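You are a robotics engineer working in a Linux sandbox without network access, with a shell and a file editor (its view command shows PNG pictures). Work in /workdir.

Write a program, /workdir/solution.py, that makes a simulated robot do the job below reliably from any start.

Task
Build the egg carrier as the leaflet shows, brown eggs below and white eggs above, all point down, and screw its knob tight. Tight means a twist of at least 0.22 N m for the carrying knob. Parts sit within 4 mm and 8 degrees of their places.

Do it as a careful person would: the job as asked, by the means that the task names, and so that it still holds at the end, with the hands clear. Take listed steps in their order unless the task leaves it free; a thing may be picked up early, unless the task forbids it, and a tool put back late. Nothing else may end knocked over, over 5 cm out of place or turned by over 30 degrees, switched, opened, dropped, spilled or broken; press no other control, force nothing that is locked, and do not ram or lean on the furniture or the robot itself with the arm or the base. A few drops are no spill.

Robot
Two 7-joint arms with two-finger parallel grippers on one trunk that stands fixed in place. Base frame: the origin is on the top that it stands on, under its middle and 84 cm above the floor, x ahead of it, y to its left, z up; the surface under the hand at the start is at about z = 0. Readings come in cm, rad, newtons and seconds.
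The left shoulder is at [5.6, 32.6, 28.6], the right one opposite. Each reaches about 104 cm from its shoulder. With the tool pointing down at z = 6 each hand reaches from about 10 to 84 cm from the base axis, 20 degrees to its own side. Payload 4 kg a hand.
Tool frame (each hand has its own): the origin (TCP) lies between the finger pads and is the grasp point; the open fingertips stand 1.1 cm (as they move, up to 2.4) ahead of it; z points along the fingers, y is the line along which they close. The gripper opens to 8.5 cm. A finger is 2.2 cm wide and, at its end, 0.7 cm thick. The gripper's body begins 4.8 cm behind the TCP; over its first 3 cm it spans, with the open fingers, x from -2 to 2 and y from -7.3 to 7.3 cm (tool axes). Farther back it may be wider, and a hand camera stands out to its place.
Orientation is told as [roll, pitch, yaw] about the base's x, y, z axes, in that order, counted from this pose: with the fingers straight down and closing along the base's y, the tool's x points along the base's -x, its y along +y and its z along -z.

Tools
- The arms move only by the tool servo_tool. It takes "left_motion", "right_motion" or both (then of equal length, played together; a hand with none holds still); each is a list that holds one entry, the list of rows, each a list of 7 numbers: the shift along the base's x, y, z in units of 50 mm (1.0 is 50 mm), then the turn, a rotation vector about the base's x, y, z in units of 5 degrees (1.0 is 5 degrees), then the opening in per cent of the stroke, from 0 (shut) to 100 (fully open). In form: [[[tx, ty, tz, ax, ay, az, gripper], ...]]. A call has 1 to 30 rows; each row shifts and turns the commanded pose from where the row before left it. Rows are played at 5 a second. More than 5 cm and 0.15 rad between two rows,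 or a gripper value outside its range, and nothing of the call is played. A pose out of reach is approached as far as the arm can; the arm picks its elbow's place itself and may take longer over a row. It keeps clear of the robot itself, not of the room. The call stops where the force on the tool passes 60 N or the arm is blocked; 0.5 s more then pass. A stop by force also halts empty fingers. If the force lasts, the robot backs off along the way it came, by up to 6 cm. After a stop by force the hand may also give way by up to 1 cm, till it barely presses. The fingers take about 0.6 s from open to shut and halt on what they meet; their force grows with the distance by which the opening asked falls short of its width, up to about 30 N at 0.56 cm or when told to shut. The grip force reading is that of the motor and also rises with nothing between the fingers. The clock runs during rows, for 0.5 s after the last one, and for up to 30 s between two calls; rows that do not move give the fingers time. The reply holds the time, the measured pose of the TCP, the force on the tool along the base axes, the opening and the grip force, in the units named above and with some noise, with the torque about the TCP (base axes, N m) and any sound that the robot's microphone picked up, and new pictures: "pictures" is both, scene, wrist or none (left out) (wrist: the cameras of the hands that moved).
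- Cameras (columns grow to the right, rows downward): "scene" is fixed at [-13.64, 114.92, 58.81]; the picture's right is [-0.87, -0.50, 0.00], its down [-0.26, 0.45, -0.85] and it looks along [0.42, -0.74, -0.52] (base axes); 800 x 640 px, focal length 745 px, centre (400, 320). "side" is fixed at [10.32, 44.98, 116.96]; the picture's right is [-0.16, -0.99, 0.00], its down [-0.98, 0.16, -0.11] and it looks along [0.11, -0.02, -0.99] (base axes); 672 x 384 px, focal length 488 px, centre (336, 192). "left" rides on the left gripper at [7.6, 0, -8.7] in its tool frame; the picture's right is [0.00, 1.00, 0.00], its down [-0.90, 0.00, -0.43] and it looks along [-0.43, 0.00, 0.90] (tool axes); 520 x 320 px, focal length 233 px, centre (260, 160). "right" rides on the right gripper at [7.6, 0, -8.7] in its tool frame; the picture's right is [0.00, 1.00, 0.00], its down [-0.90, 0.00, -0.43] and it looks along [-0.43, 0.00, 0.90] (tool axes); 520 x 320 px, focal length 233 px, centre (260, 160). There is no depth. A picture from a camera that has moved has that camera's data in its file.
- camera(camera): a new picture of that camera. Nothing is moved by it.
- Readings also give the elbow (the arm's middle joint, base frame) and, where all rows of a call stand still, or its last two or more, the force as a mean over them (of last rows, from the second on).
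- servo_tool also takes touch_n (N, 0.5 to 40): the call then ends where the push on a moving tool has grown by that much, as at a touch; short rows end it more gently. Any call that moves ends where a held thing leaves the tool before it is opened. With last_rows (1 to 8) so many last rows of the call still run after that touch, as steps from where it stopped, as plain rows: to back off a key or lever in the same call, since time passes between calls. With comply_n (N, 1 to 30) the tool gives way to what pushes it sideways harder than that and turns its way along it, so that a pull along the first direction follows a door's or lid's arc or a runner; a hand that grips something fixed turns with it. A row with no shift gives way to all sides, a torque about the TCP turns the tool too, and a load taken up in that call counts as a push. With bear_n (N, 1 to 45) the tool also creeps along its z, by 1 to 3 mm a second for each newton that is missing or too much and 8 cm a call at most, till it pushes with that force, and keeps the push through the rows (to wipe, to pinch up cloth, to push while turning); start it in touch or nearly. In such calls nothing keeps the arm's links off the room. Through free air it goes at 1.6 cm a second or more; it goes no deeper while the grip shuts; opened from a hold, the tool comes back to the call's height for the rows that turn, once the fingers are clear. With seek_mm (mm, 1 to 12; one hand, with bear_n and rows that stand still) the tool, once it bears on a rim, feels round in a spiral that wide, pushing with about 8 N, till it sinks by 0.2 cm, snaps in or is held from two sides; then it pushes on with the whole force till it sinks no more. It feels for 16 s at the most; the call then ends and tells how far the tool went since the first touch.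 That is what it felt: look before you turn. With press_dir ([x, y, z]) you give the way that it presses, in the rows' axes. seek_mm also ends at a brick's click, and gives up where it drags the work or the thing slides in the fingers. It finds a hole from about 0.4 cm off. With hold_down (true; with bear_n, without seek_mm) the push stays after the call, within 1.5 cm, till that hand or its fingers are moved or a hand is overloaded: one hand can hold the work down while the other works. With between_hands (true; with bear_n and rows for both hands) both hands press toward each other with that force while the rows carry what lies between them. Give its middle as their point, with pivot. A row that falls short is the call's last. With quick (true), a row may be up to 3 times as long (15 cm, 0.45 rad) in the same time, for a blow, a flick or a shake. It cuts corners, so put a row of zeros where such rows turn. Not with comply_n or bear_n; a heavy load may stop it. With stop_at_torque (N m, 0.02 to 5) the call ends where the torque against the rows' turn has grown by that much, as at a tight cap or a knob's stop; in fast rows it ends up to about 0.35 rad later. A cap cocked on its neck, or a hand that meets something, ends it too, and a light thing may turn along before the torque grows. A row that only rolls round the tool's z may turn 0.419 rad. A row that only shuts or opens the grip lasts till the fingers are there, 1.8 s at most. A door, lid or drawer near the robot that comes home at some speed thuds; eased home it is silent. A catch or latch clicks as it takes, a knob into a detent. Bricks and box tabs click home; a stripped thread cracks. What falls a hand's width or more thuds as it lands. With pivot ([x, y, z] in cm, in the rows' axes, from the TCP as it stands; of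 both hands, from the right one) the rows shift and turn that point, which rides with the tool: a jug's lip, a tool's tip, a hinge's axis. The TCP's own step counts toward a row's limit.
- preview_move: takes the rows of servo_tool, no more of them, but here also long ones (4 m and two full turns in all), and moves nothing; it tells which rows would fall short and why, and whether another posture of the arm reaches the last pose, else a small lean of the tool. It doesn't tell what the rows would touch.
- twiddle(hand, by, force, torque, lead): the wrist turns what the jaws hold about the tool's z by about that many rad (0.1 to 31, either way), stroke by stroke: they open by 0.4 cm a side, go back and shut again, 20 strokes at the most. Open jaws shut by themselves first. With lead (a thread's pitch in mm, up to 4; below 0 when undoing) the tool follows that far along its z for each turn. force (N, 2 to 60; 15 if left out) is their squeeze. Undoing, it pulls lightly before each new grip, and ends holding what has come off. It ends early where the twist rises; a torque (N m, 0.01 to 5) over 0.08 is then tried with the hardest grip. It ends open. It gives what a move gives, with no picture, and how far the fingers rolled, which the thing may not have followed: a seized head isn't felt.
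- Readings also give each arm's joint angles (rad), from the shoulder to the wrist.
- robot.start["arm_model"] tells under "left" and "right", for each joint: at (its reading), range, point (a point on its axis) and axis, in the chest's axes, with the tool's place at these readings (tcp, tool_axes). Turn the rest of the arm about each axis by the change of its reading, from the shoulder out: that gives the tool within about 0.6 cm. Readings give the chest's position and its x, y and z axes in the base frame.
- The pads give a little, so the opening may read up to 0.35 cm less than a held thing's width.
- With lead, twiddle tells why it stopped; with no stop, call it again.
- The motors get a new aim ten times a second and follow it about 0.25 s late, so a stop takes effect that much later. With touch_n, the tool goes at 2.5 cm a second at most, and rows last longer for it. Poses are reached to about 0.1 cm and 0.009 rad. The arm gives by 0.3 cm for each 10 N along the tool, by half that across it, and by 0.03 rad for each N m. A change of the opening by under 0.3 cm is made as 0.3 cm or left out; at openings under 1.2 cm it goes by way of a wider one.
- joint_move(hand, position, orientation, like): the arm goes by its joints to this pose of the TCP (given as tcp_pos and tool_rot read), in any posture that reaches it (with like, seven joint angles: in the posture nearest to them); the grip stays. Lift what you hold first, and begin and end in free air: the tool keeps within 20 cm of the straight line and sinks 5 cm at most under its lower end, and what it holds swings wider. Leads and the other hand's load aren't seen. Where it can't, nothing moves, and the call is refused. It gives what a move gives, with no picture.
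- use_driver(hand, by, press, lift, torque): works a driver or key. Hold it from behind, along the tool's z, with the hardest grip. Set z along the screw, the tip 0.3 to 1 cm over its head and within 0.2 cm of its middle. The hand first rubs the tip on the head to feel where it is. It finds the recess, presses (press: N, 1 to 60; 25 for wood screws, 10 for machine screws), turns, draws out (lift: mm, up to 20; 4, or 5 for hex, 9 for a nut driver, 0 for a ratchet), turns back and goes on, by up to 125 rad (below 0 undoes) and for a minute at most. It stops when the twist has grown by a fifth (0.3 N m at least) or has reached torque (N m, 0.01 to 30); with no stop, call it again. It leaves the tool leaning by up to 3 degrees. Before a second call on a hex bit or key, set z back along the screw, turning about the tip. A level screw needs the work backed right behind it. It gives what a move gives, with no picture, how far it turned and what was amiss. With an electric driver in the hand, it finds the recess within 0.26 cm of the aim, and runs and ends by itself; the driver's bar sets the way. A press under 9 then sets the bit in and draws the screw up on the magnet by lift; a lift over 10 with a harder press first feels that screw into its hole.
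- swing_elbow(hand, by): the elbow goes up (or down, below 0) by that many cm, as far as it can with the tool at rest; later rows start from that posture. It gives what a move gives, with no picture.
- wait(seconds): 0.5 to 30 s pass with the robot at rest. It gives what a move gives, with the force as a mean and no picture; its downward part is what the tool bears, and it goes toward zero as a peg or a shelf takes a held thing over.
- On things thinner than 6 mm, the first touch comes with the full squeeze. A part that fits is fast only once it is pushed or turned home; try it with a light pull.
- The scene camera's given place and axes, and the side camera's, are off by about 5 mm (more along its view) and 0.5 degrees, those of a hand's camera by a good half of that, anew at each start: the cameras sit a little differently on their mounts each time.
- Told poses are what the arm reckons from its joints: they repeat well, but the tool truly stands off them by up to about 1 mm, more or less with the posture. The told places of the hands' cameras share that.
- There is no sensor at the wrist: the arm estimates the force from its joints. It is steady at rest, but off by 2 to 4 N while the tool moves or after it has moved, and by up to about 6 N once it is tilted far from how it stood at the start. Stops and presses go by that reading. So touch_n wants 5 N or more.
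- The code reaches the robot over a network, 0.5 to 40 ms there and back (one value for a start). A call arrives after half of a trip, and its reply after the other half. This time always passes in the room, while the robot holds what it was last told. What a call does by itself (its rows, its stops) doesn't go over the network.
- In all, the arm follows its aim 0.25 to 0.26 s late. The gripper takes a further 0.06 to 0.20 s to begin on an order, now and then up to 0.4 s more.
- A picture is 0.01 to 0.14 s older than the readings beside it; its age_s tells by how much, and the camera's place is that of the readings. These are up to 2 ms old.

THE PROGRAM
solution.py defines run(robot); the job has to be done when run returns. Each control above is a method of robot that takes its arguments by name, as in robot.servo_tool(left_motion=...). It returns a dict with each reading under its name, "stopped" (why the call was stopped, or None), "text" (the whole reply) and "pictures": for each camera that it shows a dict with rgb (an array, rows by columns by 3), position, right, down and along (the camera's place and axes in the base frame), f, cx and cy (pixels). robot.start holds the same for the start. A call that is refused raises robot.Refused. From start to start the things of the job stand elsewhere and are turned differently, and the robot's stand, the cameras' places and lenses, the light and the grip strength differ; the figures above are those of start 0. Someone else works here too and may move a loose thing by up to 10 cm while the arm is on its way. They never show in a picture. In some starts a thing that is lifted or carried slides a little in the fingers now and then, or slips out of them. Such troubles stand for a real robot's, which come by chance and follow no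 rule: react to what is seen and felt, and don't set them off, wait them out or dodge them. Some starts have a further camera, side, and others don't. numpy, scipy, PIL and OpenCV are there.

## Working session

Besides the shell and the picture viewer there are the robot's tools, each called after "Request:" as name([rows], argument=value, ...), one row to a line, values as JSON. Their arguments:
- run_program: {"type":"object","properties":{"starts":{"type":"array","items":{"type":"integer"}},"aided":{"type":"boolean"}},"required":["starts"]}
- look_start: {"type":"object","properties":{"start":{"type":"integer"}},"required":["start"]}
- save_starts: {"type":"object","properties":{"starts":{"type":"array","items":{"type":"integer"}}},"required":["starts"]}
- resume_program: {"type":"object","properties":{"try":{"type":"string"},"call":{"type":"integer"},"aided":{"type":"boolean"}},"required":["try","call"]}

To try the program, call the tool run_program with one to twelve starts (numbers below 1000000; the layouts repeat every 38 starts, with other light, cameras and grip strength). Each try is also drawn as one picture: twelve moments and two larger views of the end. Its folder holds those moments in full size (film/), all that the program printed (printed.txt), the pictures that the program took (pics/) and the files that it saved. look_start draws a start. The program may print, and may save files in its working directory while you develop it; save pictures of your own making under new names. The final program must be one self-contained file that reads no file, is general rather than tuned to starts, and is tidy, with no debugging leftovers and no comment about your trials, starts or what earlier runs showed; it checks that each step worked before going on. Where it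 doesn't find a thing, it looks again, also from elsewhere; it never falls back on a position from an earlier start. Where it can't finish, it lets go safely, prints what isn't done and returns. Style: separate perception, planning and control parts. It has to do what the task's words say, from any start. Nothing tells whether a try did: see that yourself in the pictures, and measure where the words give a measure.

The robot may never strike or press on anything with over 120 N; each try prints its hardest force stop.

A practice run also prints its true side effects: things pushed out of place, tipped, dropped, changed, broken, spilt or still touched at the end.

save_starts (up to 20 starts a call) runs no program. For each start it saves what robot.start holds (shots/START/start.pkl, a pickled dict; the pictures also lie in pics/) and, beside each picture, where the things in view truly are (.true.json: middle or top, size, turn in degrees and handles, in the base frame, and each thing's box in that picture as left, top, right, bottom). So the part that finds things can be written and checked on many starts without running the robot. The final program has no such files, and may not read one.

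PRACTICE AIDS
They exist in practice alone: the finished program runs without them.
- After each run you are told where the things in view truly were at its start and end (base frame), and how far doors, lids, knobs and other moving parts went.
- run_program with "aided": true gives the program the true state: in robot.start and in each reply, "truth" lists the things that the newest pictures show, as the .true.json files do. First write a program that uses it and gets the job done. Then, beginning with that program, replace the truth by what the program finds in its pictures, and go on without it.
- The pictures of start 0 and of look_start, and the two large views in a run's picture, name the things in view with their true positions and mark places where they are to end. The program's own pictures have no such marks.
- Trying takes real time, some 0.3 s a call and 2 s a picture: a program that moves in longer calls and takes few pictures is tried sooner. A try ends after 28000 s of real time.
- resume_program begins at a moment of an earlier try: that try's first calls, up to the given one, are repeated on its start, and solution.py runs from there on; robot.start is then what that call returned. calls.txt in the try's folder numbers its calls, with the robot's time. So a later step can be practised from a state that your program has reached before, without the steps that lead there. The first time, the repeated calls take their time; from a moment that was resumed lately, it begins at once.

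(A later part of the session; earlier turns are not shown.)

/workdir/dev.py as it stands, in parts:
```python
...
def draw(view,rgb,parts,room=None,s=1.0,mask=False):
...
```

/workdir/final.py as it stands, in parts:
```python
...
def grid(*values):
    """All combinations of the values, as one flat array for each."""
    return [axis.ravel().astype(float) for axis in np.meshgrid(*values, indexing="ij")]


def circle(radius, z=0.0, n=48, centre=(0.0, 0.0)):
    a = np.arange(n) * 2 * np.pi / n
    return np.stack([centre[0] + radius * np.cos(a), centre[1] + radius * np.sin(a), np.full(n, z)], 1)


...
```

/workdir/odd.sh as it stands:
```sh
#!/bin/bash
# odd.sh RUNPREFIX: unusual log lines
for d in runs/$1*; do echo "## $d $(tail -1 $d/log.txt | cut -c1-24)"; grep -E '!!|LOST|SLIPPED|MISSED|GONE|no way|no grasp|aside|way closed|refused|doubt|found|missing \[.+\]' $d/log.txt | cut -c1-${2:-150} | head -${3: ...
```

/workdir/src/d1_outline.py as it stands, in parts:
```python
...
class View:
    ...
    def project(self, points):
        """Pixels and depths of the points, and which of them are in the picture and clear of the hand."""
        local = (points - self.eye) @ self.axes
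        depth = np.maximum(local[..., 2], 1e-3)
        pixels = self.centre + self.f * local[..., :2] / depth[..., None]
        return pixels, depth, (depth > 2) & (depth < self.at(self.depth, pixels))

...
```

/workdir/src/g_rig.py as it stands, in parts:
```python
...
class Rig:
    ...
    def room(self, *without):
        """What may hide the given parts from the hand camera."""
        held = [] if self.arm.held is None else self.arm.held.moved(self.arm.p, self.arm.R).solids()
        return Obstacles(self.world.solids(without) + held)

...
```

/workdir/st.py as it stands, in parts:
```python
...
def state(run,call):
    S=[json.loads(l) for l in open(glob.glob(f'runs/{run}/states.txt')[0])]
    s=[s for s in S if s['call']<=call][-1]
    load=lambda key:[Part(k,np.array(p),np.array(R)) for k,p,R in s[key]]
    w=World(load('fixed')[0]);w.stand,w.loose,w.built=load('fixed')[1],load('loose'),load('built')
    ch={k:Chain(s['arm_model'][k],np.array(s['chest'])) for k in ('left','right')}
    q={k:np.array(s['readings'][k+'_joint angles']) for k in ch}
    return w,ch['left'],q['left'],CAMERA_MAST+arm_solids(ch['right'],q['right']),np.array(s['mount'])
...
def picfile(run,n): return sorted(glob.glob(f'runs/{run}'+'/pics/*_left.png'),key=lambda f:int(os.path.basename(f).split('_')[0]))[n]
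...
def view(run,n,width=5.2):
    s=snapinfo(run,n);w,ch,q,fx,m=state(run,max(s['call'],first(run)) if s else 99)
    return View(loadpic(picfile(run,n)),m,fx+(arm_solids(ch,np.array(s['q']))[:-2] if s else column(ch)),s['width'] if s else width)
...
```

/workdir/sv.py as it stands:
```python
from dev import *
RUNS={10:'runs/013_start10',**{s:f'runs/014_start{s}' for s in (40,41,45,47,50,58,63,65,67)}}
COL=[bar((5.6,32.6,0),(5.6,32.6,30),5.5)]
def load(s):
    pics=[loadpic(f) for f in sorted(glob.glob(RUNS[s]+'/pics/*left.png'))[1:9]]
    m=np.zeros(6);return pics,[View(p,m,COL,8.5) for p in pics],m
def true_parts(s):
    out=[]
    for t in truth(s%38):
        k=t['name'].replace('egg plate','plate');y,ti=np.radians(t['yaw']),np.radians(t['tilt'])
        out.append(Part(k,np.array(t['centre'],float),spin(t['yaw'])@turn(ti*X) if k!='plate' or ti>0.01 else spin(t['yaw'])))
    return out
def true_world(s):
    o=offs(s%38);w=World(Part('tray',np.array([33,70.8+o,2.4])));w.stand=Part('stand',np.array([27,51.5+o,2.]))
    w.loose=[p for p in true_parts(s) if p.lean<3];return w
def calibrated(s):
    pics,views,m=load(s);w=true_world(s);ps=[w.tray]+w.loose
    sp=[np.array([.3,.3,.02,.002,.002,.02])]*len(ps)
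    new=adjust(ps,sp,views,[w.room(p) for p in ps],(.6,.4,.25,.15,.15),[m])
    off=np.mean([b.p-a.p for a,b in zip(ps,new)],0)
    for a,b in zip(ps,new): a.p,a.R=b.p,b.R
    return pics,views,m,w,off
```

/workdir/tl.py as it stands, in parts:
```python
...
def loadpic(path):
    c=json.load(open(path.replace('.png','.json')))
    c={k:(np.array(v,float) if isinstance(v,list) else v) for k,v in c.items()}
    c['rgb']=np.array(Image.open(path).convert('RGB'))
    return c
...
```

Request:
run_program(starts=[195,196,201,203,205,206,208,212,214,218,220,223], aided=true)

```text
start 195: the program ran to its end; ended at 1329 s after 676 calls; force stops 0; side effects: none; picture: runs/024_start195/film.png
truly, at the start (base frame, cm): short spacer middle [30.9, 33.8, 2.4], turned -9.0 degrees; egg plate middle [33.5, 18.0, 2.5], turned -87.0 degrees; brown egg middle [24.0, 76.8, 4.6], turned -90.0 degrees; brown egg middle [24.0, 70.8, 4.6], turned -90.0 degrees; brown egg middle [31.8, 38.4, 4.2], turned 91.0 degrees; brown egg middle [30.0, 76.8, 4.6], turned -90.0 degrees; brown egg middle [30.0, 70.8, 4.6], turned -90.0 degrees; brown egg middle [18.1, 40.8, 4.2], turned 23.0 degrees; long spacer middle [18.7, 24.2, 3.5], turned 165.0 degrees; egg plate middle [20.2, -1.0, 2.5], turned 78.0 degrees; white egg middle [36.0, 76.8, 4.6], turned -90.0 degrees; white egg middle [36.0, 70.8, 4.6], turned -90.0 degrees; white egg middle [40.0, 38.7, 4.2], turned 47.0 degrees; white egg middle [42.0, 76.8, 4.6], turned -90.0 degrees; white egg middle [42.0, 70.8, 4.6], turned -90.0 degrees; white egg middle [42.0, 64.8, 4.6], turned -90.0 degrees
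truly, at the end (base frame, cm): short spacer middle [27.0, 51.5, 3.6], turned 166.0 degrees; egg plate middle [27.0, 51.5, 5.7], turned -30.0 degrees; brown egg middle [27.0, 46.1, 6.0], turned 57.0 degrees; brown egg middle [27.0, 56.8, 6.1], turned -73.0 degrees; brown egg middle [31.6, 48.8, 6.0], turned -86.0 degrees; brown egg middle [22.4, 54.1, 6.0], turned 117.0 degrees; brown egg middle [31.6, 54.1, 6.1], turned 138.0 degrees; brown egg middle [22.4, 48.8, 6.1], turned 54.0 degrees; long spacer middle [27.0, 51.5, 8.9], turned -140.0 degrees; egg plate middle [27.0, 51.5, 12.1], turned -150.0 degrees; white egg middle [22.4, 54.1, 12.4], turned 116.0 degrees; white egg middle [27.0, 56.8, 12.5], turned -109.0 degrees; white egg middle [22.4, 48.8, 12.4], turned -94.0 degrees; white egg middle [31.6, 48.8, 12.5], turned -52.0 degrees; white egg middle [27.0, 46.2, 12.5], turned 26.0 degrees; white egg middle [31.6, 54.1, 12.5], turned -172.0 degrees

start 196: the program ran to its end; ended at 1301 s after 675 calls; force stops 0; side effects: none; picture: runs/024_start196/film.png
truly, at the start (base frame, cm): short spacer middle [37.9, 24.1, 2.4], turned -125.0 degrees; egg plate middle [21.4, 29.3, 2.5], turned 92.0 degrees; brown egg middle [24.0, 76.8, 4.6], turned -90.0 degrees; brown egg middle [24.0, 70.8, 4.6], turned -90.0 degrees; brown egg middle [24.0, 64.8, 4.6], turned -90.0 degrees; brown egg middle [30.0, 76.8, 4.6], turned -90.0 degrees; brown egg middle [30.0, 70.8, 4.6], turned -90.0 degrees; brown egg middle [30.0, 64.8, 4.6], turned -90.0 degrees; long spacer middle [42.8, 13.5, 3.5], turned -156.0 degrees; egg plate middle [22.1, -1.4, 2.5], turned -46.0 degrees; white egg middle [36.0, 76.8, 4.6], turned -90.0 degrees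; white egg middle [38.4, 41.6, 4.2], turned 79.0 degrees; white egg middle [36.0, 64.8, 4.6], turned -90.0 degrees; white egg middle [42.0, 76.8, 4.6], turned -90.0 degrees; white egg middle [42.0, 70.8, 4.6], turned -90.0 degrees; white egg middle [42.0, 64.8, 4.6], turned -90.0 degrees
truly, at the end (base frame, cm): short spacer middle [27.0, 51.5, 3.6], turned 93.0 degrees; egg plate middle [27.0, 51.5, 5.7], turned -150.0 degrees; brown egg middle [22.5, 54.1, 6.1], turned 19.0 degrees; brown egg middle [27.1, 46.2, 6.0], turned 101.0 degrees; brown egg middle [22.5, 48.8, 6.0], turned -139.0 degrees; brown egg middle [31.6, 48.8, 6.0], turned 26.0 degrees; brown egg middle [27.0, 56.8, 6.0], turned -79.0 degrees; brown egg middle [31.6, 54.1, 6.0], turned -138.0 degrees; long spacer middle [27.0, 51.5, 15.3], turned 83.0 degrees; egg plate middle [27.1, 51.5, 12.1], turned 90.0 degrees; white egg middle [27.1, 46.1, 12.4], turned 57.0 degrees; white egg middle [31.7, 48.8, 12.5], turned 80.0 degrees; white egg middle [22.5, 48.8, 12.4], turned 132.0 degrees; white egg middle [22.4, 54.1, 12.5], turned 152.0 degrees; white egg middle [27.0, 56.8, 12.5], turned -156.0 degrees; white egg middle [31.6, 54.1, 12.4], turned -163.0 degrees

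start 201: the program ran to its end; ended at 1117 s after 573 calls; force stops 0; side effects: none; picture: runs/024_start201/film.png
truly, at the start (base frame, cm): short spacer middle [21.6, -0.7, 2.4], turned -85.0 degrees; egg plate middle [40.1, -5.4, 2.5], turned -176.0 degrees; brown egg middle [24.0, 56.8, 4.6], turned -90.0 degrees; brown egg middle [24.0, 50.8, 4.6], turned -90.0 degrees; brown egg middle [24.0, 44.8, 4.6], turned -90.0 degrees; brown egg middle [30.0, 56.8, 4.6], turned -90.0 degrees; brown egg middle [30.0, 50.8, 4.6], turned -90.0 degrees; brown egg middle [30.0, 44.8, 4.6], turned -90.0 degrees; long spacer middle [25.2, -4.5, 3.5], turned -8.0 degrees; egg plate middle [20.4, -16.6, 2.5], turned -171.0 degrees; white egg middle [36.0, 56.8, 4.6], turned -90.0 degrees; white egg middle [36.0, 50.8, 4.6], turned -90.0 degrees; white egg middle [18.1, 20.2, 4.2], turned 51.0 degrees; white egg middle [42.0, 56.8, 4.6], turned -90.0 degrees; white egg middle [45.4, 29.2, 4.2], turned 138.0 degrees; white egg middle [45.4, 19.0, 4.2], turned 35.0 degrees
truly, at the end (base frame, cm): short spacer middle [26.9, 31.5, 3.6], turned 154.0 degrees; egg plate middle [27.0, 31.5, 5.7], turned -90.0 degrees; brown egg middle [27.0, 26.2, 6.1], turned -128.0 degrees; brown egg middle [22.4, 28.9, 6.1], turned 102.0 degrees; brown egg middle [22.4, 34.2, 6.0], turned -132.0 degrees; brown egg middle [27.0, 36.8, 6.1], turned 162.0 degrees; brown egg middle [31.6, 34.1, 6.0], turned -94.0 degrees; brown egg middle [31.6, 28.8, 6.0], turned 93.0 degrees; long spacer middle [26.9, 31.5, 15.3], turned 178.0 degrees; egg plate middle [27.0, 31.5, 12.1], turned 29.0 degrees; white egg middle [27.1, 36.8, 12.5], turned 105.0 degrees; white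 egg middle [31.6, 34.1, 12.4], turned -117.0 degrees; white egg middle [22.5, 34.3, 12.5], turned -166.0 degrees; white egg middle [26.9, 26.2, 12.5], turned -1.0 degrees; white egg middle [31.5, 28.8, 12.4], turned -177.0 degrees; white egg middle [22.4, 29.0, 12.5], turned 100.0 degrees

start 203: the program ran to its end; ended at 893 s after 537 calls; force stops 0; side effects: none; picture: runs/024_start203/film.png
truly, at the start (base frame, cm): short spacer middle [46.3, 23.6, 2.4], turned -17.0 degrees; egg plate middle [28.8, 21.6, 2.5], turned 96.0 degrees; brown egg middle [24.0, 76.8, 4.6], turned -90.0 degrees; brown egg middle [24.0, 70.8, 4.6], turned -90.0 degrees; brown egg middle [24.0, 64.8, 4.6], turned -90.0 degrees; brown egg middle [30.0, 76.8, 4.6], turned -90.0 degrees; brown egg middle [30.0, 70.8, 4.6], turned -90.0 degrees; brown egg middle [30.0, 64.8, 4.6], turned -90.0 degrees; long spacer middle [47.7, 2.0, 3.5], turned -42.0 degrees; egg plate middle [25.9, -5.5, 2.5], turned -168.0 degrees; white egg middle [36.0, 76.8, 4.6], turned -90.0 degrees; white egg middle [36.0, 70.8, 4.6], turned -90.0 degrees; white egg middle [24.0, 35.6, 4.2], turned -168.0 degrees; white egg middle [42.0, 76.8, 4.6], turned -90.0 degrees; white egg middle [38.3, 39.3, 4.2], turned 118.0 degrees; white egg middle [46.3, 37.6, 4.2], turned 12.0 degrees
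truly, at the end (base frame, cm): short spacer middle [27.0, 51.5, 3.6], turned -122.0 degrees; egg plate middle [27.0, 51.4, 5.7], turned 149.0 degrees; brown egg middle [22.5, 54.2, 6.1], turned 34.0 degrees; brown egg middle [27.1, 56.7, 6.1], turned -85.0 degrees; brown egg middle [22.4, 48.9, 6.0], turned -143.0 degrees; brown egg middle [31.6, 48.7, 6.0], turned 26.0 degrees; brown egg middle [26.9, 46.1, 6.1], turned 107.0 degrees; brown egg middle [31.7, 54.0, 6.1], turned -132.0 degrees; long spacer middle [27.0, 51.5, 15.3], turned -56.0 degrees; egg plate middle [27.1, 51.5, 12.1], turned -150.0 degrees; white egg middle [27.1, 56.8, 12.5], turned -121.0 degrees; white egg middle [31.6, 48.8, 12.5], turned -50.0 degrees; white egg middle [22.5, 48.9, 12.4], turned 19.0 degrees; white egg middle [27.0, 46.2, 12.5], turned 0.0 degrees; white egg middle [31.7, 54.1, 12.4], turned -27.0 degrees; white egg middle [22.5, 54.2, 12.5], turned -49.0 degrees
Traceback (most recent call last):
  File "solution.py", line 2482, in run
    job.build()
    ~~~~~~~~~^^
  File "solution.py", line 2349, in build
    self.screw_on()
    ~~~~~~~~~~~~~^^
  File "solution.py", line 2389, in screw_on
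    self.place(knob)
    ~~~~~~~~~~^^^^^^
  File "solution.py", line 2409, in place
    if self._move_toward(goal) and self._confirm(goal):
       ~~~~~~~~~~~~~~~~~^^^^^^
  File "solution.py", line 2441, in _move_toward
    raise Stuck(f"no {goal.kind} can be reached")
<run_path>.Stuck: no knob can be reached
Not finished: no knob can be reached.  Still to be put in: knob.

start 205: the program ran to its end; ended at 1219 s after 636 calls; force stops 0; side effects: none; picture: runs/024_start205/film.png
truly, at the start (base frame, cm): short spacer middle [27.9, 16.5, 2.4], turned 54.0 degrees; egg plate middle [38.5, 16.5, 2.5], turned -90.0 degrees; brown egg middle [24.0, 76.8, 4.6], turned -90.0 degrees; brown egg middle [25.3, 40.2, 4.2], turned 146.0 degrees; brown egg middle [24.0, 64.8, 4.6], turned -90.0 degrees; brown egg middle [30.0, 76.8, 4.6], turned -90.0 degrees; brown egg middle [30.0, 70.8, 4.6], turned -90.0 degrees; brown egg middle [30.0, 64.8, 4.6], turned -90.0 degrees; long spacer middle [29.4, 32.0, 3.5], turned 170.0 degrees; egg plate middle [18.4, -1.4, 2.5], turned 19.0 degrees; white egg middle [36.0, 76.8, 4.6], turned -90.0 degrees; white egg middle [36.0, 70.8, 4.6], turned -90.0 degrees; white egg middle [36.0, 64.8, 4.6], turned -90.0 degrees; white egg middle [42.0, 76.8, 4.6], turned -90.0 degrees; white egg middle [42.0, 70.8, 4.6], turned -90.0 degrees; white egg middle [47.1, 40.8, 4.2], turned -93.0 degrees
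truly, at the end (base frame, cm): short spacer middle [27.0, 51.4, 3.6], turned -117.0 degrees; egg plate middle [27.0, 51.4, 5.7], turned -30.0 degrees; brown egg middle [22.4, 54.1, 6.1], turned 32.0 degrees; brown egg middle [22.4, 48.8, 6.0], turned -26.0 degrees; brown egg middle [27.0, 56.7, 6.0], turned -34.0 degrees; brown egg middle [31.6, 48.8, 6.0], turned 26.0 degrees; brown egg middle [27.0, 46.1, 6.0], turned 102.0 degrees; brown egg middle [31.6, 54.1, 6.1], turned -130.0 degrees; long spacer middle [27.0, 51.5, 8.9], turned 28.0 degrees; egg plate middle [27.0, 51.5, 12.1], turned 89.0 degrees; white egg middle [27.1, 56.7, 12.4], turned -124.0 degrees; white egg middle [22.5, 54.2, 12.5], turned -141.0 degrees; white egg middle [31.7, 54.0, 12.4], turned -117.0 degrees; white egg middle [27.0, 46.2, 12.5], turned -110.0 degrees; white egg middle [31.6, 48.7, 12.4], turned -20.0 degrees; white egg middle [22.4, 48.9, 12.4], turned -92.0 degrees

start 206: the program ran to its end; ended at 1147 s after 589 calls; force stops 0; side effects: none; picture: runs/024_start206/film.png
truly, at the start (base frame, cm): short spacer middle [21.8, 27.2, 2.4], turned 79.0 degrees; egg plate middle [38.5, 16.5, 2.5], turned -90.0 degrees; brown egg middle [24.0, 76.8, 4.6], turned -90.0 degrees; brown egg middle [40.1, 49.8, 4.2], turned 72.0 degrees; brown egg middle [24.0, 64.8, 4.6], turned -90.0 degrees; brown egg middle [47.0, 53.3, 4.2], turned 93.0 degrees; brown egg middle [30.0, 70.8, 4.6], turned -90.0 degrees; brown egg middle [30.0, 64.8, 4.6], turned -90.0 degrees; long spacer middle [25.7, 13.3, 3.5], turned 44.0 degrees; egg plate middle [26.8, 1.8, 2.5], turned -90.0 degrees; white egg middle [36.0, 76.8, 4.6], turned -90.0 degrees; white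 egg middle [36.0, 70.8, 4.6], turned -90.0 degrees; white egg middle [36.0, 64.8, 4.6], turned -90.0 degrees; white egg middle [42.0, 76.8, 4.6], turned -90.0 degrees; white egg middle [42.0, 70.8, 4.6], turned -90.0 degrees; white egg middle [42.0, 64.8, 4.6], turned -90.0 degrees
truly, at the end (base frame, cm): short spacer middle [27.0, 51.4, 3.6], turned 163.0 degrees; egg plate middle [27.0, 51.5, 5.7], turned -31.0 degrees; brown egg middle [31.6, 48.8, 6.1], turned 41.0 degrees; brown egg middle [22.4, 48.9, 6.0], turned 63.0 degrees; brown egg middle [27.1, 56.8, 6.1], turned 7.0 degrees; brown egg middle [31.7, 54.1, 6.1], turned 54.0 degrees; brown egg middle [22.5, 54.2, 6.0], turned 115.0 degrees; brown egg middle [26.9, 46.2, 6.0], turned 100.0 degrees; long spacer middle [27.0, 51.5, 15.3], turned -57.0 degrees; egg plate middle [27.0, 51.5, 12.1], turned -30.0 degrees; white egg middle [27.0, 56.8, 12.4], turned -79.0 degrees; white egg middle [22.5, 48.9, 12.5], turned 138.0 degrees; white egg middle [22.5, 54.2, 12.5], turned -140.0 degrees; white egg middle [27.0, 46.2, 12.5], turned 0.0 degrees; white egg middle [31.6, 54.2, 12.5], turned 138.0 degrees; white egg middle [31.6, 48.8, 12.4], turned 3.0 degrees

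start 208: the program ran to its end; ended at 1314 s after 656 calls; force stops 0; side effects: none; picture: runs/024_start208/film.png
truly, at the start (base frame, cm): short spacer middle [28.4, 30.0, 2.4], turned -159.0 degrees; egg plate middle [38.5, 16.5, 2.5], turned -90.0 degrees; brown egg middle [24.0, 76.8, 4.6], turned -90.0 degrees; brown egg middle [24.0, 70.8, 4.6], turned -90.0 degrees; brown egg middle [24.0, 64.8, 4.6], turned -90.0 degrees; brown egg middle [30.0, 76.8, 4.6], turned -90.0 degrees; brown egg middle [30.0, 70.8, 4.6], turned -90.0 degrees; brown egg middle [33.7, 34.2, 4.2], turned 72.0 degrees; long spacer middle [42.1, 4.9, 3.5], turned 70.0 degrees; egg plate middle [18.2, 0.6, 2.5], turned -159.0 degrees; white egg middle [36.0, 76.8, 4.6], turned -90.0 degrees; white egg middle [36.0, 70.8, 4.6], turned -90.0 degrees; white egg middle [36.0, 64.8, 4.6], turned -90.0 degrees; white egg middle [42.0, 76.8, 4.6], turned -90.0 degrees; white egg middle [42.0, 70.8, 4.6], turned -90.0 degrees; white egg middle [42.0, 64.8, 4.6], turned -90.0 degrees
truly, at the end (base frame, cm): short spacer middle [27.0, 51.5, 3.6], turned 45.0 degrees; egg plate middle [27.0, 51.5, 5.7], turned -30.0 degrees; brown egg middle [22.4, 54.2, 6.1], turned 18.0 degrees; brown egg middle [27.1, 56.8, 6.0], turned -79.0 degrees; brown egg middle [31.6, 54.1, 6.1], turned -132.0 degrees; brown egg middle [31.6, 48.8, 6.0], turned 26.0 degrees; brown egg middle [27.0, 46.2, 6.1], turned 107.0 degrees; brown egg middle [22.4, 48.9, 6.0], turned 108.0 degrees; long spacer middle [27.0, 51.4, 15.3], turned 46.0 degrees; egg plate middle [27.0, 51.5, 12.1], turned -31.0 degrees; white egg middle [27.1, 56.8, 12.4], turned -147.0 degrees; white egg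 middle [22.5, 54.2, 12.5], turned -140.0 degrees; white egg middle [22.4, 48.9, 12.4], turned 85.0 degrees; white egg middle [27.0, 46.2, 12.5], turned 178.0 degrees; white egg middle [31.6, 48.8, 12.5], turned -32.0 degrees; white egg middle [31.6, 54.1, 12.4], turned 153.0 degrees

start 212: the program ran to its end; ended at 1159 s after 604 calls; force stops 0; side effects: none; picture: runs/024_start212/film.png
truly, at the start (base frame, cm): short spacer middle [18.4, 23.5, 2.4], turned 100.0 degrees; egg plate middle [26.9, 12.7, 2.5], turned 87.0 degrees; brown egg middle [24.0, 56.8, 4.6], turned -90.0 degrees; brown egg middle [24.0, 50.8, 4.6], turned -90.0 degrees; brown egg middle [24.0, 44.8, 4.6], turned -90.0 degrees; brown egg middle [30.0, 56.8, 4.6], turned -90.0 degrees; brown egg middle [30.0, 50.8, 4.6], turned -90.0 degrees; brown egg middle [30.0, 44.8, 4.6], turned -90.0 degrees; long spacer middle [41.4, -7.5, 3.5], turned 137.0 degrees; egg plate middle [23.4, -16.1, 2.5], turned -122.0 degrees; white egg middle [36.0, 56.8, 4.6], turned -90.0 degrees; white egg middle [36.0, 50.8, 4.6], turned -90.0 degrees; white egg middle [39.0, 21.6, 4.2], turned -176.0 degrees; white egg middle [42.0, 56.8, 4.6], turned -90.0 degrees; white egg middle [42.0, 50.8, 4.6], turned -90.0 degrees; white egg middle [42.0, 44.8, 4.6], turned -90.0 degrees
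truly, at the end (base frame, cm): short spacer middle [27.0, 31.6, 3.6], turned 50.0 degrees; egg plate middle [27.0, 31.5, 5.7], turned 91.0 degrees; brown egg middle [22.5, 28.7, 6.1], turned 76.0 degrees; brown egg middle [26.9, 36.8, 6.0], turned -78.0 degrees; brown egg middle [22.4, 34.0, 6.0], turned -130.0 degrees; brown egg middle [31.6, 34.2, 6.1], turned -125.0 degrees; brown egg middle [27.1, 26.2, 6.1], turned 73.0 degrees; brown egg middle [31.7, 28.9, 6.0], turned 95.0 degrees; long spacer middle [27.0, 31.5, 15.3], turned -118.0 degrees; egg plate middle [27.1, 31.5, 12.1], turned 90.0 degrees; white egg middle [27.1, 36.8, 12.4], turned 123.0 degrees; white egg middle [22.5, 28.9, 12.5], turned 95.0 degrees; white egg middle [22.5, 34.2, 12.5], turned -5.0 degrees; white egg middle [27.0, 26.2, 12.4], turned -34.0 degrees; white egg middle [31.7, 34.1, 12.5], turned -178.0 degrees; white egg middle [31.6, 28.8, 12.4], turned 26.0 degrees

start 214: the program ran to its end; ended at 1126 s after 573 calls; force stops 0; side effects: none; picture: runs/024_start214/film.png
truly, at the start (base frame, cm): short spacer middle [38.3, 34.3, 2.4], turned 163.0 degrees; egg plate middle [38.5, 16.5, 2.5], turned -90.0 degrees; brown egg middle [24.0, 76.8, 4.6], turned -90.0 degrees; brown egg middle [24.0, 70.8, 4.6], turned -90.0 degrees; brown egg middle [24.0, 64.8, 4.6], turned -90.0 degrees; brown egg middle [30.0, 76.8, 4.6], turned -90.0 degrees; brown egg middle [30.0, 70.8, 4.6], turned -90.0 degrees; brown egg middle [30.0, 64.8, 4.6], turned -90.0 degrees; long spacer middle [45.5, 39.7, 3.5], turned 111.0 degrees; egg plate middle [18.8, 10.5, 2.5], turned 17.0 degrees; white egg middle [36.0, 76.8, 4.6], turned -90.0 degrees; white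 egg middle [36.0, 70.8, 4.6], turned -90.0 degrees; white egg middle [31.8, 37.2, 4.2], turned -161.0 degrees; white egg middle [42.0, 76.8, 4.6], turned -90.0 degrees; white egg middle [42.0, 70.8, 4.6], turned -90.0 degrees; white egg middle [42.0, 64.8, 4.6], turned -90.0 degrees
truly, at the end (base frame, cm): short spacer middle [27.0, 51.5, 3.6], turned -125.0 degrees; egg plate middle [27.0, 51.5, 5.7], turned -30.0 degrees; brown egg middle [22.5, 54.1, 6.0], turned 26.0 degrees; brown egg middle [27.0, 56.8, 6.0], turned 101.0 degrees; brown egg middle [22.5, 48.8, 6.0], turned -71.0 degrees; brown egg middle [31.7, 48.8, 6.0], turned 26.0 degrees; brown egg middle [27.1, 46.2, 6.0], turned 101.0 degrees; brown egg middle [31.7, 54.1, 6.0], turned -116.0 degrees; long spacer middle [27.1, 51.5, 8.9], turned 70.0 degrees; egg plate middle [27.1, 51.5, 12.1], turned 150.0 degrees; white egg middle [22.5, 54.1, 12.4], turned 116.0 degrees; white egg middle [27.0, 56.8, 12.5], turned -109.0 degrees; white egg middle [22.5, 48.8, 12.4], turned 41.0 degrees; white egg middle [31.7, 48.8, 12.5], turned -50.0 degrees; white egg middle [27.1, 46.2, 12.5], turned 25.0 degrees; white egg middle [31.7, 54.2, 12.4], turned -162.0 degrees

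start 218: the program ran to its end; ended at 1122 s after 566 calls; force stops 0; side effects: none; picture: runs/024_start218/film.png
truly, at the start (base frame, cm): short spacer middle [19.1, 27.9, 2.4], turned 175.0 degrees; egg plate middle [37.7, 22.4, 2.5], turned 172.0 degrees; brown egg middle [24.0, 76.8, 4.6], turned -90.0 degrees; brown egg middle [24.0, 70.8, 4.6], turned -90.0 degrees; brown egg middle [25.4, 38.9, 4.2], turned 129.0 degrees; brown egg middle [30.0, 76.8, 4.6], turned -90.0 degrees; brown egg middle [30.0, 70.8, 4.6], turned -90.0 degrees; brown egg middle [30.0, 64.8, 4.6], turned -90.0 degrees; long spacer middle [45.1, 38.2, 3.5], turned -19.0 degrees; egg plate middle [21.2, -6.2, 2.5], turned -111.0 degrees; white egg middle [36.0, 76.8, 4.6], turned -90.0 degrees; white egg middle [36.0, 70.8, 4.6], turned -90.0 degrees; white egg middle [36.0, 64.8, 4.6], turned -90.0 degrees; white egg middle [42.0, 76.8, 4.6], turned -90.0 degrees; white egg middle [42.0, 70.8, 4.6], turned -90.0 degrees; white egg middle [42.0, 64.8, 4.6], turned -90.0 degrees
truly, at the end (base frame, cm): short spacer middle [27.0, 51.5, 3.6], turned -12.0 degrees; egg plate middle [27.0, 51.5, 5.7], turned -151.0 degrees; brown egg middle [22.5, 54.2, 6.0], turned 25.0 degrees; brown egg middle [27.2, 56.8, 6.0], turned -80.0 degrees; brown egg middle [22.4, 48.9, 6.0], turned -140.0 degrees; brown egg middle [31.6, 48.7, 6.0], turned 25.0 degrees; brown egg middle [26.9, 46.2, 6.0], turned 103.0 degrees; brown egg middle [31.7, 54.0, 6.1], turned -132.0 degrees; long spacer middle [27.0, 51.5, 15.3], turned -74.0 degrees; egg plate middle [27.0, 51.5, 12.1], turned 149.0 degrees; white egg middle [22.5, 54.2, 12.4], turned 116.0 degrees; white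 egg middle [27.1, 56.8, 12.5], turned -110.0 degrees; white egg middle [22.4, 48.9, 12.4], turned 174.0 degrees; white egg middle [31.6, 48.8, 12.4], turned -42.0 degrees; white egg middle [27.0, 46.2, 12.5], turned 25.0 degrees; white egg middle [31.7, 54.1, 12.4], turned -162.0 degrees

start 220: the program ran to its end; ended at 1137 s after 580 calls; force stops 0; side effects: none; picture: runs/024_start220/film.png
truly, at the start (base frame, cm): short spacer middle [38.0, 15.8, 2.4], turned 140.0 degrees; egg plate middle [23.5, 1.5, 2.5], turned 61.0 degrees; brown egg middle [24.0, 56.8, 4.6], turned -90.0 degrees; brown egg middle [24.0, 50.8, 4.6], turned -90.0 degrees; brown egg middle [24.0, 44.8, 4.6], turned -90.0 degrees; brown egg middle [30.0, 56.8, 4.6], turned -90.0 degrees; brown egg middle [30.0, 50.8, 4.6], turned -90.0 degrees; brown egg middle [30.0, 44.8, 4.6], turned -90.0 degrees; long spacer middle [25.5, 17.5, 3.5], turned 89.0 degrees; egg plate middle [23.4, -26.7, 2.5], turned 127.0 degrees; white egg middle [36.0, 56.8, 4.6], turned -90.0 degrees; white egg middle [36.0, 50.8, 4.6], turned -90.0 degrees; white egg middle [36.0, 44.8, 4.6], turned -90.0 degrees; white egg middle [42.0, 56.8, 4.6], turned -90.0 degrees; white egg middle [42.0, 50.8, 4.6], turned -90.0 degrees; white egg middle [42.0, 44.8, 4.6], turned -90.0 degrees
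truly, at the end (base frame, cm): short spacer middle [27.0, 31.5, 3.6], turned 155.0 degrees; egg plate middle [27.0, 31.5, 5.7], turned 91.0 degrees; brown egg middle [22.5, 28.7, 6.0], turned 88.0 degrees; brown egg middle [26.9, 36.7, 6.0], turned -77.0 degrees; brown egg middle [22.4, 34.0, 6.0], turned -130.0 degrees; brown egg middle [31.6, 34.2, 6.1], turned -126.0 degrees; brown egg middle [27.1, 26.2, 6.0], turned 80.0 degrees; brown egg middle [31.7, 28.9, 6.0], turned 95.0 degrees; long spacer middle [27.0, 31.5, 8.9], turned 119.0 degrees; egg plate middle [27.0, 31.5, 12.1], turned -90.0 degrees; white egg middle [27.0, 36.7, 12.4], turned 124.0 degrees; white egg middle [22.4, 28.8, 12.5], turned 94.0 degrees; white egg middle [22.5, 34.1, 12.4], turned -127.0 degrees; white egg middle [27.0, 26.2, 12.5], turned -2.0 degrees; white egg middle [31.6, 34.1, 12.4], turned -98.0 degrees; white egg middle [31.6, 28.8, 12.4], turned 49.0 degrees

start 223: the program ran to its end; ended at 1155 s after 588 calls; force stops 0; side effects: none; picture: runs/024_start223/film.png
truly, at the start (base frame, cm): short spacer middle [45.9, 39.0, 2.4], turned -178.0 degrees; egg plate middle [38.5, 16.5, 2.5], turned -90.0 degrees; brown egg middle [24.0, 76.8, 4.6], turned -90.0 degrees; brown egg middle [24.0, 70.8, 4.6], turned -90.0 degrees; brown egg middle [24.0, 64.8, 4.6], turned -90.0 degrees; brown egg middle [30.0, 76.8, 4.6], turned -90.0 degrees; brown egg middle [30.0, 70.8, 4.6], turned -90.0 degrees; brown egg middle [30.0, 64.8, 4.6], turned -90.0 degrees; long spacer middle [34.6, 30.7, 3.5], turned 111.0 degrees; egg plate middle [31.2, -6.3, 2.5], turned -138.0 degrees; white egg middle [36.0, 76.8, 4.6], turned -90.0 degrees; white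 egg middle [38.4, 40.5, 4.2], turned 100.0 degrees; white egg middle [38.6, 55.0, 4.2], turned 71.0 degrees; white egg middle [42.0, 76.8, 4.6], turned -90.0 degrees; white egg middle [42.0, 70.8, 4.6], turned -90.0 degrees; white egg middle [41.9, 48.1, 4.2], turned 158.0 degrees
truly, at the end (base frame, cm): short spacer middle [26.9, 51.6, 3.6], turned 41.0 degrees; egg plate middle [27.0, 51.5, 5.7], turned 149.0 degrees; brown egg middle [22.4, 54.2, 6.0], turned 25.0 degrees; brown egg middle [27.1, 56.8, 6.0], turned 98.0 degrees; brown egg middle [22.3, 48.9, 6.0], turned -72.0 degrees; brown egg middle [31.5, 48.7, 6.0], turned 25.0 degrees; brown egg middle [26.9, 46.2, 6.0], turned 100.0 degrees; brown egg middle [31.6, 54.0, 6.0], turned -115.0 degrees; long spacer middle [27.0, 51.6, 8.9], turned -20.0 degrees; egg plate middle [27.0, 51.5, 12.1], turned -92.0 degrees; white egg middle [22.5, 54.3, 12.5], turned 126.0 degrees; white egg middle [27.1, 56.8, 12.4], turned 77.0 degrees; white egg middle [22.3, 49.0, 12.4], turned 109.0 degrees; white egg middle [31.5, 48.8, 12.4], turned -43.0 degrees; white egg middle [26.9, 46.2, 12.4], turned -9.0 degrees; white egg middle [31.7, 54.1, 12.4], turned 175.0 degrees
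```

```bash
cd /workdir && sed -i "s/'!!|LOST/'!!|STRAY|FAULT|taken as|TURN BACK|LOST/" odd.sh && ./odd.sh 024 170 14; tail -12 runs/024_start203/log.txt | cut -c1-200; grep knob runs/024_start203/log.txt | head -3; python eggs.py 024 | tail -30
```

```text
## runs/024_start195 [675 p125 t1326 c131]   
[69 p11 t146 c41]   GONE brown egg [31.78 38.3   4.24] lean 0.0 0.07
[69 p11 t146 c41]   LOST [30.84 33.68  2.4 ]
[83 p14 t168 c43] found 13.0 ['brown egg [32.42 43.41  3.57] lean 99.8 (err [ 0.02  0.01 -0.03] true 96)'] missing []
[130 p22 t251 c49]   taken as seen
[420 p75 t740 c97]   taken as seen
[614 p113 t1047 c125]   taken as seen
[640 p118 t1088 c128]   taken as seen
[644 p118 t1096 c129]   !!TEXT the left tool went since the first touch: [0.0, -0.14, -0.54]
## runs/024_start196 [674 p121 t1298 c127]   
[113 p18 t221 c44]   taken as seen
[319 p56 t547 c70]   taken as seen
[322 p57 t549 c70]   taken as seen
[346 p61 t589 c74]   SLIPPED [38.45 40.76 11.06] 3.6
[346 p61 t589 c74]   LOST [38.45 40.76 11.06]
[364 p64 t617 c76] found 13.0 ['white egg [39.95 38.18  3.76] lean 115.2 (err [ 0.05 -0.12  0.06] true 114)'] missing []
[620 p109 t1046 c121]   taken as seen
[643 p114 t1081 c125]   taken as seen
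## runs/024_start201 [571 p108 t1113 c97]   b
[112 p20 t215 c44]   taken as seen
[316 p58 t535 c67]   taken as seen
[515 p96 t850 c92]   taken as seen
[539 p101 t885 c95]   taken as seen
## runs/024_start203 [531 p100 t867 c115]   t
[102 p18 t194 c43]   taken as seen
[291 p56 t490 c66]   taken as seen
[385 p73 t633 c76]   taken as seen
[499 p95 t815 c98]   taken as seen
## runs/024_start205 [635 p120 t1216 c113]   
[112 p18 t213 c43]   taken as seen
[318 p56 t541 c66]   taken as seen
[527 p99 t867 c99]   MISSED 3.51
[527 p99 t867 c99]   LOST [41.82 51.99  2.46]
[550 p102 t908 c102] found 13.0 ['lid [41.84 51.87  2.48] lean 0.1 yaw 30.6'] missing []
[566 p105 t935 c105]   taken as seen
[594 p110 t979 c109]   taken as seen
[597 p111 t982 c110]   taken as seen
[600 p112 t984 c110]   taken as seen
[603 p113 t987 c110]   taken as seen
## runs/024_start206 [587 p106 t1143 c105]   
[104 p18 t198 c42]   taken as seen
[313 p56 t530 c67]   taken as seen
[520 p94 t864 c99]   taken as seen
[551 p99 t913 c102]   taken as seen
[555 p99 t921 c102]   !!TEXT the left tool went since the first touch: [0.22, 0.02, -0.6]
## runs/024_start208 [654 p115 t1310 c116]   
[71 p10 t128 c18] doubt brown egg [29.71 76.73  4.62] lean 0.0 (err [-0.29 -0.07  0.02] true 0) 0.43
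[92 p13 t174 c19] doubt brown egg [23.75 70.89  4.63] lean 0.0 (err [-0.25  0.09  0.03] true 0) 0.37
[160 p24 t318 c52]   taken as seen
[358 p62 t636 c76]   taken as seen
[589 p103 t1029 c110]   taken as seen
[617 p108 t1074 c114]   taken as seen
## runs/024_start212 [602 p111 t1155 c104]   
[95 p18 t180 c39]   taken as seen
[295 p55 t504 c64]   MISSED 3.51
[295 p55 t504 c64]   LOST [ 23.5  -16.06   2.48]
[314 p58 t536 c66] found 13.0 ['plate [ 28.37 -13.3    2.47] lean 0.1 yaw 58.1 (err [ 0.07  0.   -0.03] true 0 yaw 58.0)'] missing []
[329 p61 t560 c69]   taken as seen
[542 p99 t896 c98]   taken as seen
[567 p104 t932 c102]   taken as seen
## runs/024_start214 [572 p108 t1123 c97]   b
[104 p18 t194 c39]   taken as seen
[303 p56 t511 c62]   taken as seen
[512 p96 t842 c90]   taken as seen
[539 p101 t885 c94]   taken as seen
## runs/024_start218 [563 p106 t1119 c100]   
[78 p12 t164 c39]     refused [-1.8  -0.33 -1.45  2.18 -0.5   1.48  0.18] [-1.94 -0.01 -1.43  2.21 -0.59  1.42 -0.2 ]
[109 p18 t218 c42]   taken as seen
[307 p56 t530 c68]   taken as seen
[497 p94 t833 c94]   taken as seen
[523 p99 t873 c98]   taken as seen
[527 p99 t883 c98]   !!TEXT the left tool went since the first touch: [-0.02, -0.17, -0.59]
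## runs/024_start220 [578 p106 t1133 c99]   b
[99 p18 t192 c40]   taken as seen
[302 p56 t508 c64]   taken as seen
[517 p94 t854 c93]   taken as seen
[544 p99 t895 c97]   taken as seen
[548 p99 t902 c97]   !!TEXT the left tool went since the first touch: [-0.02, 0.08, -0.51]
## runs/024_start223 [587 p106 t1152 c100]   
[123 p18 t237 c43]   taken as seen
[324 p56 t555 c67]   taken as seen
[530 p94 t875 c94]   taken as seen
[555 p99 t914 c97]   taken as seen
[499 p95 t815 c98]   stand 0.69
[499 p95 t815 c99]   hover tool lean 37.09 q [-2.32  0.67 -1.49  2.01  0.01  1.11 -1.52]
[502 p95 t820 c99]     arm [26.53 51.92 21.32] None F [-1.2, 0.0, -0.2] T [ 0.19 -0.45  0.06] w 2.2 | None 
[503 p96 t820 c99]   built lid [27.09 51.52 18.9 ] lean 0.4 yaw 30.0 off [ 0.02  0.   -0.05] presence 0.66 1
[504 p96 t822 c99]     arm [26.56 51.91 20.86] [ 0.03 -0.01  0.82] F [-1.7, -0.6, -0.2] T [-0.1  -0.45  0.06] w 2.2 | stopped in row 8 touch, as far along as the tool got 
[505 p96 t823 c99]     arm [26.55 51.95 20.86] [0.02 0.03 0.82] F [-0.5, -0.9, 1.2] T [ 0.06 -0.32  0.04] w 2.2 | stopped in row 4 touch, as far along as the tool got 
[505 p96 t823 c99]   seated 0.02 tool off plan [0.02 0.03 0.06]
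[508 p97 t826 c99]   built lid [27.08 51.53 18.41] lean 0.2 yaw 29.5 off [ 0.02  0.02 -0.01] presence 0.78 1
[508 p97 t826 c99] == PLACE knob [27.06 51.51 22.06]
[531 p100 t867 c100]   examined knob [ 41.55 -16.54   1.79] lean 180.0 was [ 41.56 -16.51   1.79] 179.96 presence 0.73 misfit 0.29
[531 p100 t867 c115]   options [inf]
[531 p100 t867 c115]   take knob [ 41.55 -16.54   1.79] lean 180.0 0 to goal
[57 p10 t92 c37]     knob [ 41.56 -16.51   1.79] lean 180.0 0.58
[508 p97 t826 c99] == PLACE knob [27.06 51.51 22.06]
[531 p100 t867 c100]   examined knob [ 41.55 -16.54   1.79] lean 180.0 was [ 41.56 -16.51   1.79] 179.96 presence 0.73 misfit 0.29
024_start195 1>3>0 0>2>1 0>2>0 0>2>1 1>2>1 1>1>0 0>4>0 1>1>0 0>1>1 0>0>0 1>1>1 0>1>1
024_start196 0>3>2 0>2>2 0>1>0 0>2>0 2>3>7 0>1>0 0>4>1 1>1>1 0>3>0 1>2>2 0>2>0 2>1>1
024_start201 0>4>0 0>0>1 0>1>0 0>1>0 0>1>1 0>0>0 1>4>0 1>1>0 1>3>0 1>1>0 1>0>1 1>1>1
024_start203 0>2>2 0>0>0 1>1>1 0>1>1 0>1>1 2>4>4 0>1>3 1>1>1 0>2>1 0>1>1 0>1>0 0>0>0
024_start205 1>3>0 1>0>0 0>3>1 0>0>1 0>1>1 0>2>0 0>3>1 1>1>1 1>4>0 0>1>1 0>1>2 0>1>0
024_start206 1>3>0 0>1>1 0>1>0 0>2>0 0>2>0 0>1>1 0>4>0 0>0>1 0>3>0 0>1>0 0>0>0 0>0>0
024_start208 1>3>0 0>1>1 0>1>1 0>1>1 0>3>2 0>2>0 0>3>2 0>1>1 0>2>0 0>0>0 0>2>2 1>0>0
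024_start212 0>3>0 0>1>1 0>3>0 0>1>1 0>1>0 1>1>1 1>2>2 0>2>0 1>3>1 1>1>1 0>1>2 1>1>0
024_start214 0>4>0 0>3>3 0>2>0 1>1>0 0>0>0 0>2>1 0>0>2 0>2>3 0>1>1 0>0>0 0>0>0 1>3>4
024_start218 3>4>0 0>1>0 0>1>0 1>0>1 1>2>0 2>4>1 0>3>1 0>0>1 0>1>0 0>1>2 0>1>0 0>0>1
024_start220 0>4>0 0>2>1 0>3>3 0>2>0 0>2>1 0>2>2 1>4>0 1>1>1 0>5>2 1>2>2 1>1>2 0>1>1
024_start223 0>3>0 0>0>1 0>3>1 1>0>1 1>2>1 0>1>0 1>3>3 1>1>1 0>1>0 0>1>2 0>3>2 1>2>2
end tilts [64 53 19  5  2  0  0  1]Traceback (most recent call last):
  File "/workdir/eggs.py", line 30, in <module>
    k=(P[:,1]==t)&(P[:,3]==w)
       ~^^^^^
IndexError: too many indices for array: array is 1-dimensional, but 2 were indexed
```

View /workdir/runs/024_start203/film.png

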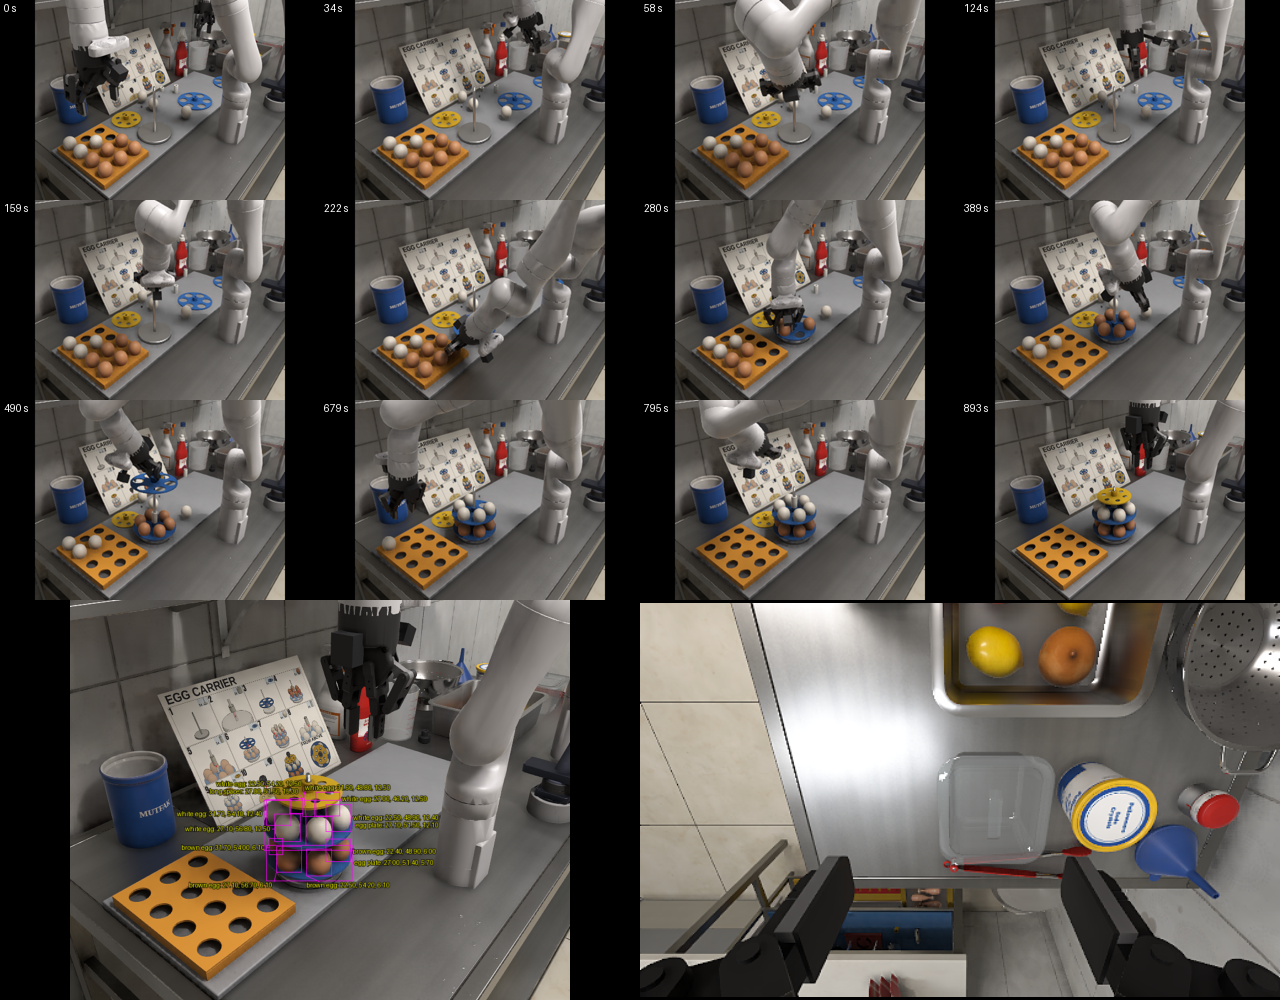

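```bash
cd /workdir && cat > t41.py <<'E'
from st import *
run='024_start203';w,ch,q,fx,m=state(run,520);k=[p for p in w.loose if p.kind=='knob'][0]
ims=[]
for n in (3,4,5,98,99,100):
    v=view(run,n);rgb=loadpic(picfile(run,n))['rgb'];im=draw(v,rgb,[k],w.room(k),1.5)
    for s in w.kitchen.clutter:
        if s.form=='drum': P=np.vstack([circle(s.half[0],z,40,s.p[:2]) for z in (0,2*s.half[2])])
        else:
            g=np.stack(grid(*[np.linspace(-1,1,15)]*3),1);P=s.p+g[(np.abs(g)==1).sum(1)>=2]*s.half
        px,d,ok=v.project(P)
        for (u,y) in px[ok]*1.5: cv2.circle(im,(int(u),int(y)),1,(255,0,255),-1)
    ims.append(im)
cv2.imwrite('view/a.png',np.vstack([np.hstack(ims[k:k+2]) for k in (0,2,4)])[...,::-1])
E
python t41.py; ls shots | head -50 | tr '\n' ' '
```

```text
0 1 10 11 12 13 14 15 16 17 18 19 2 20 21 22 23 24 25 26 27 28 29 3 30 31 32 33 34 35 36 37 38 4 5 6 7 8 9 
```

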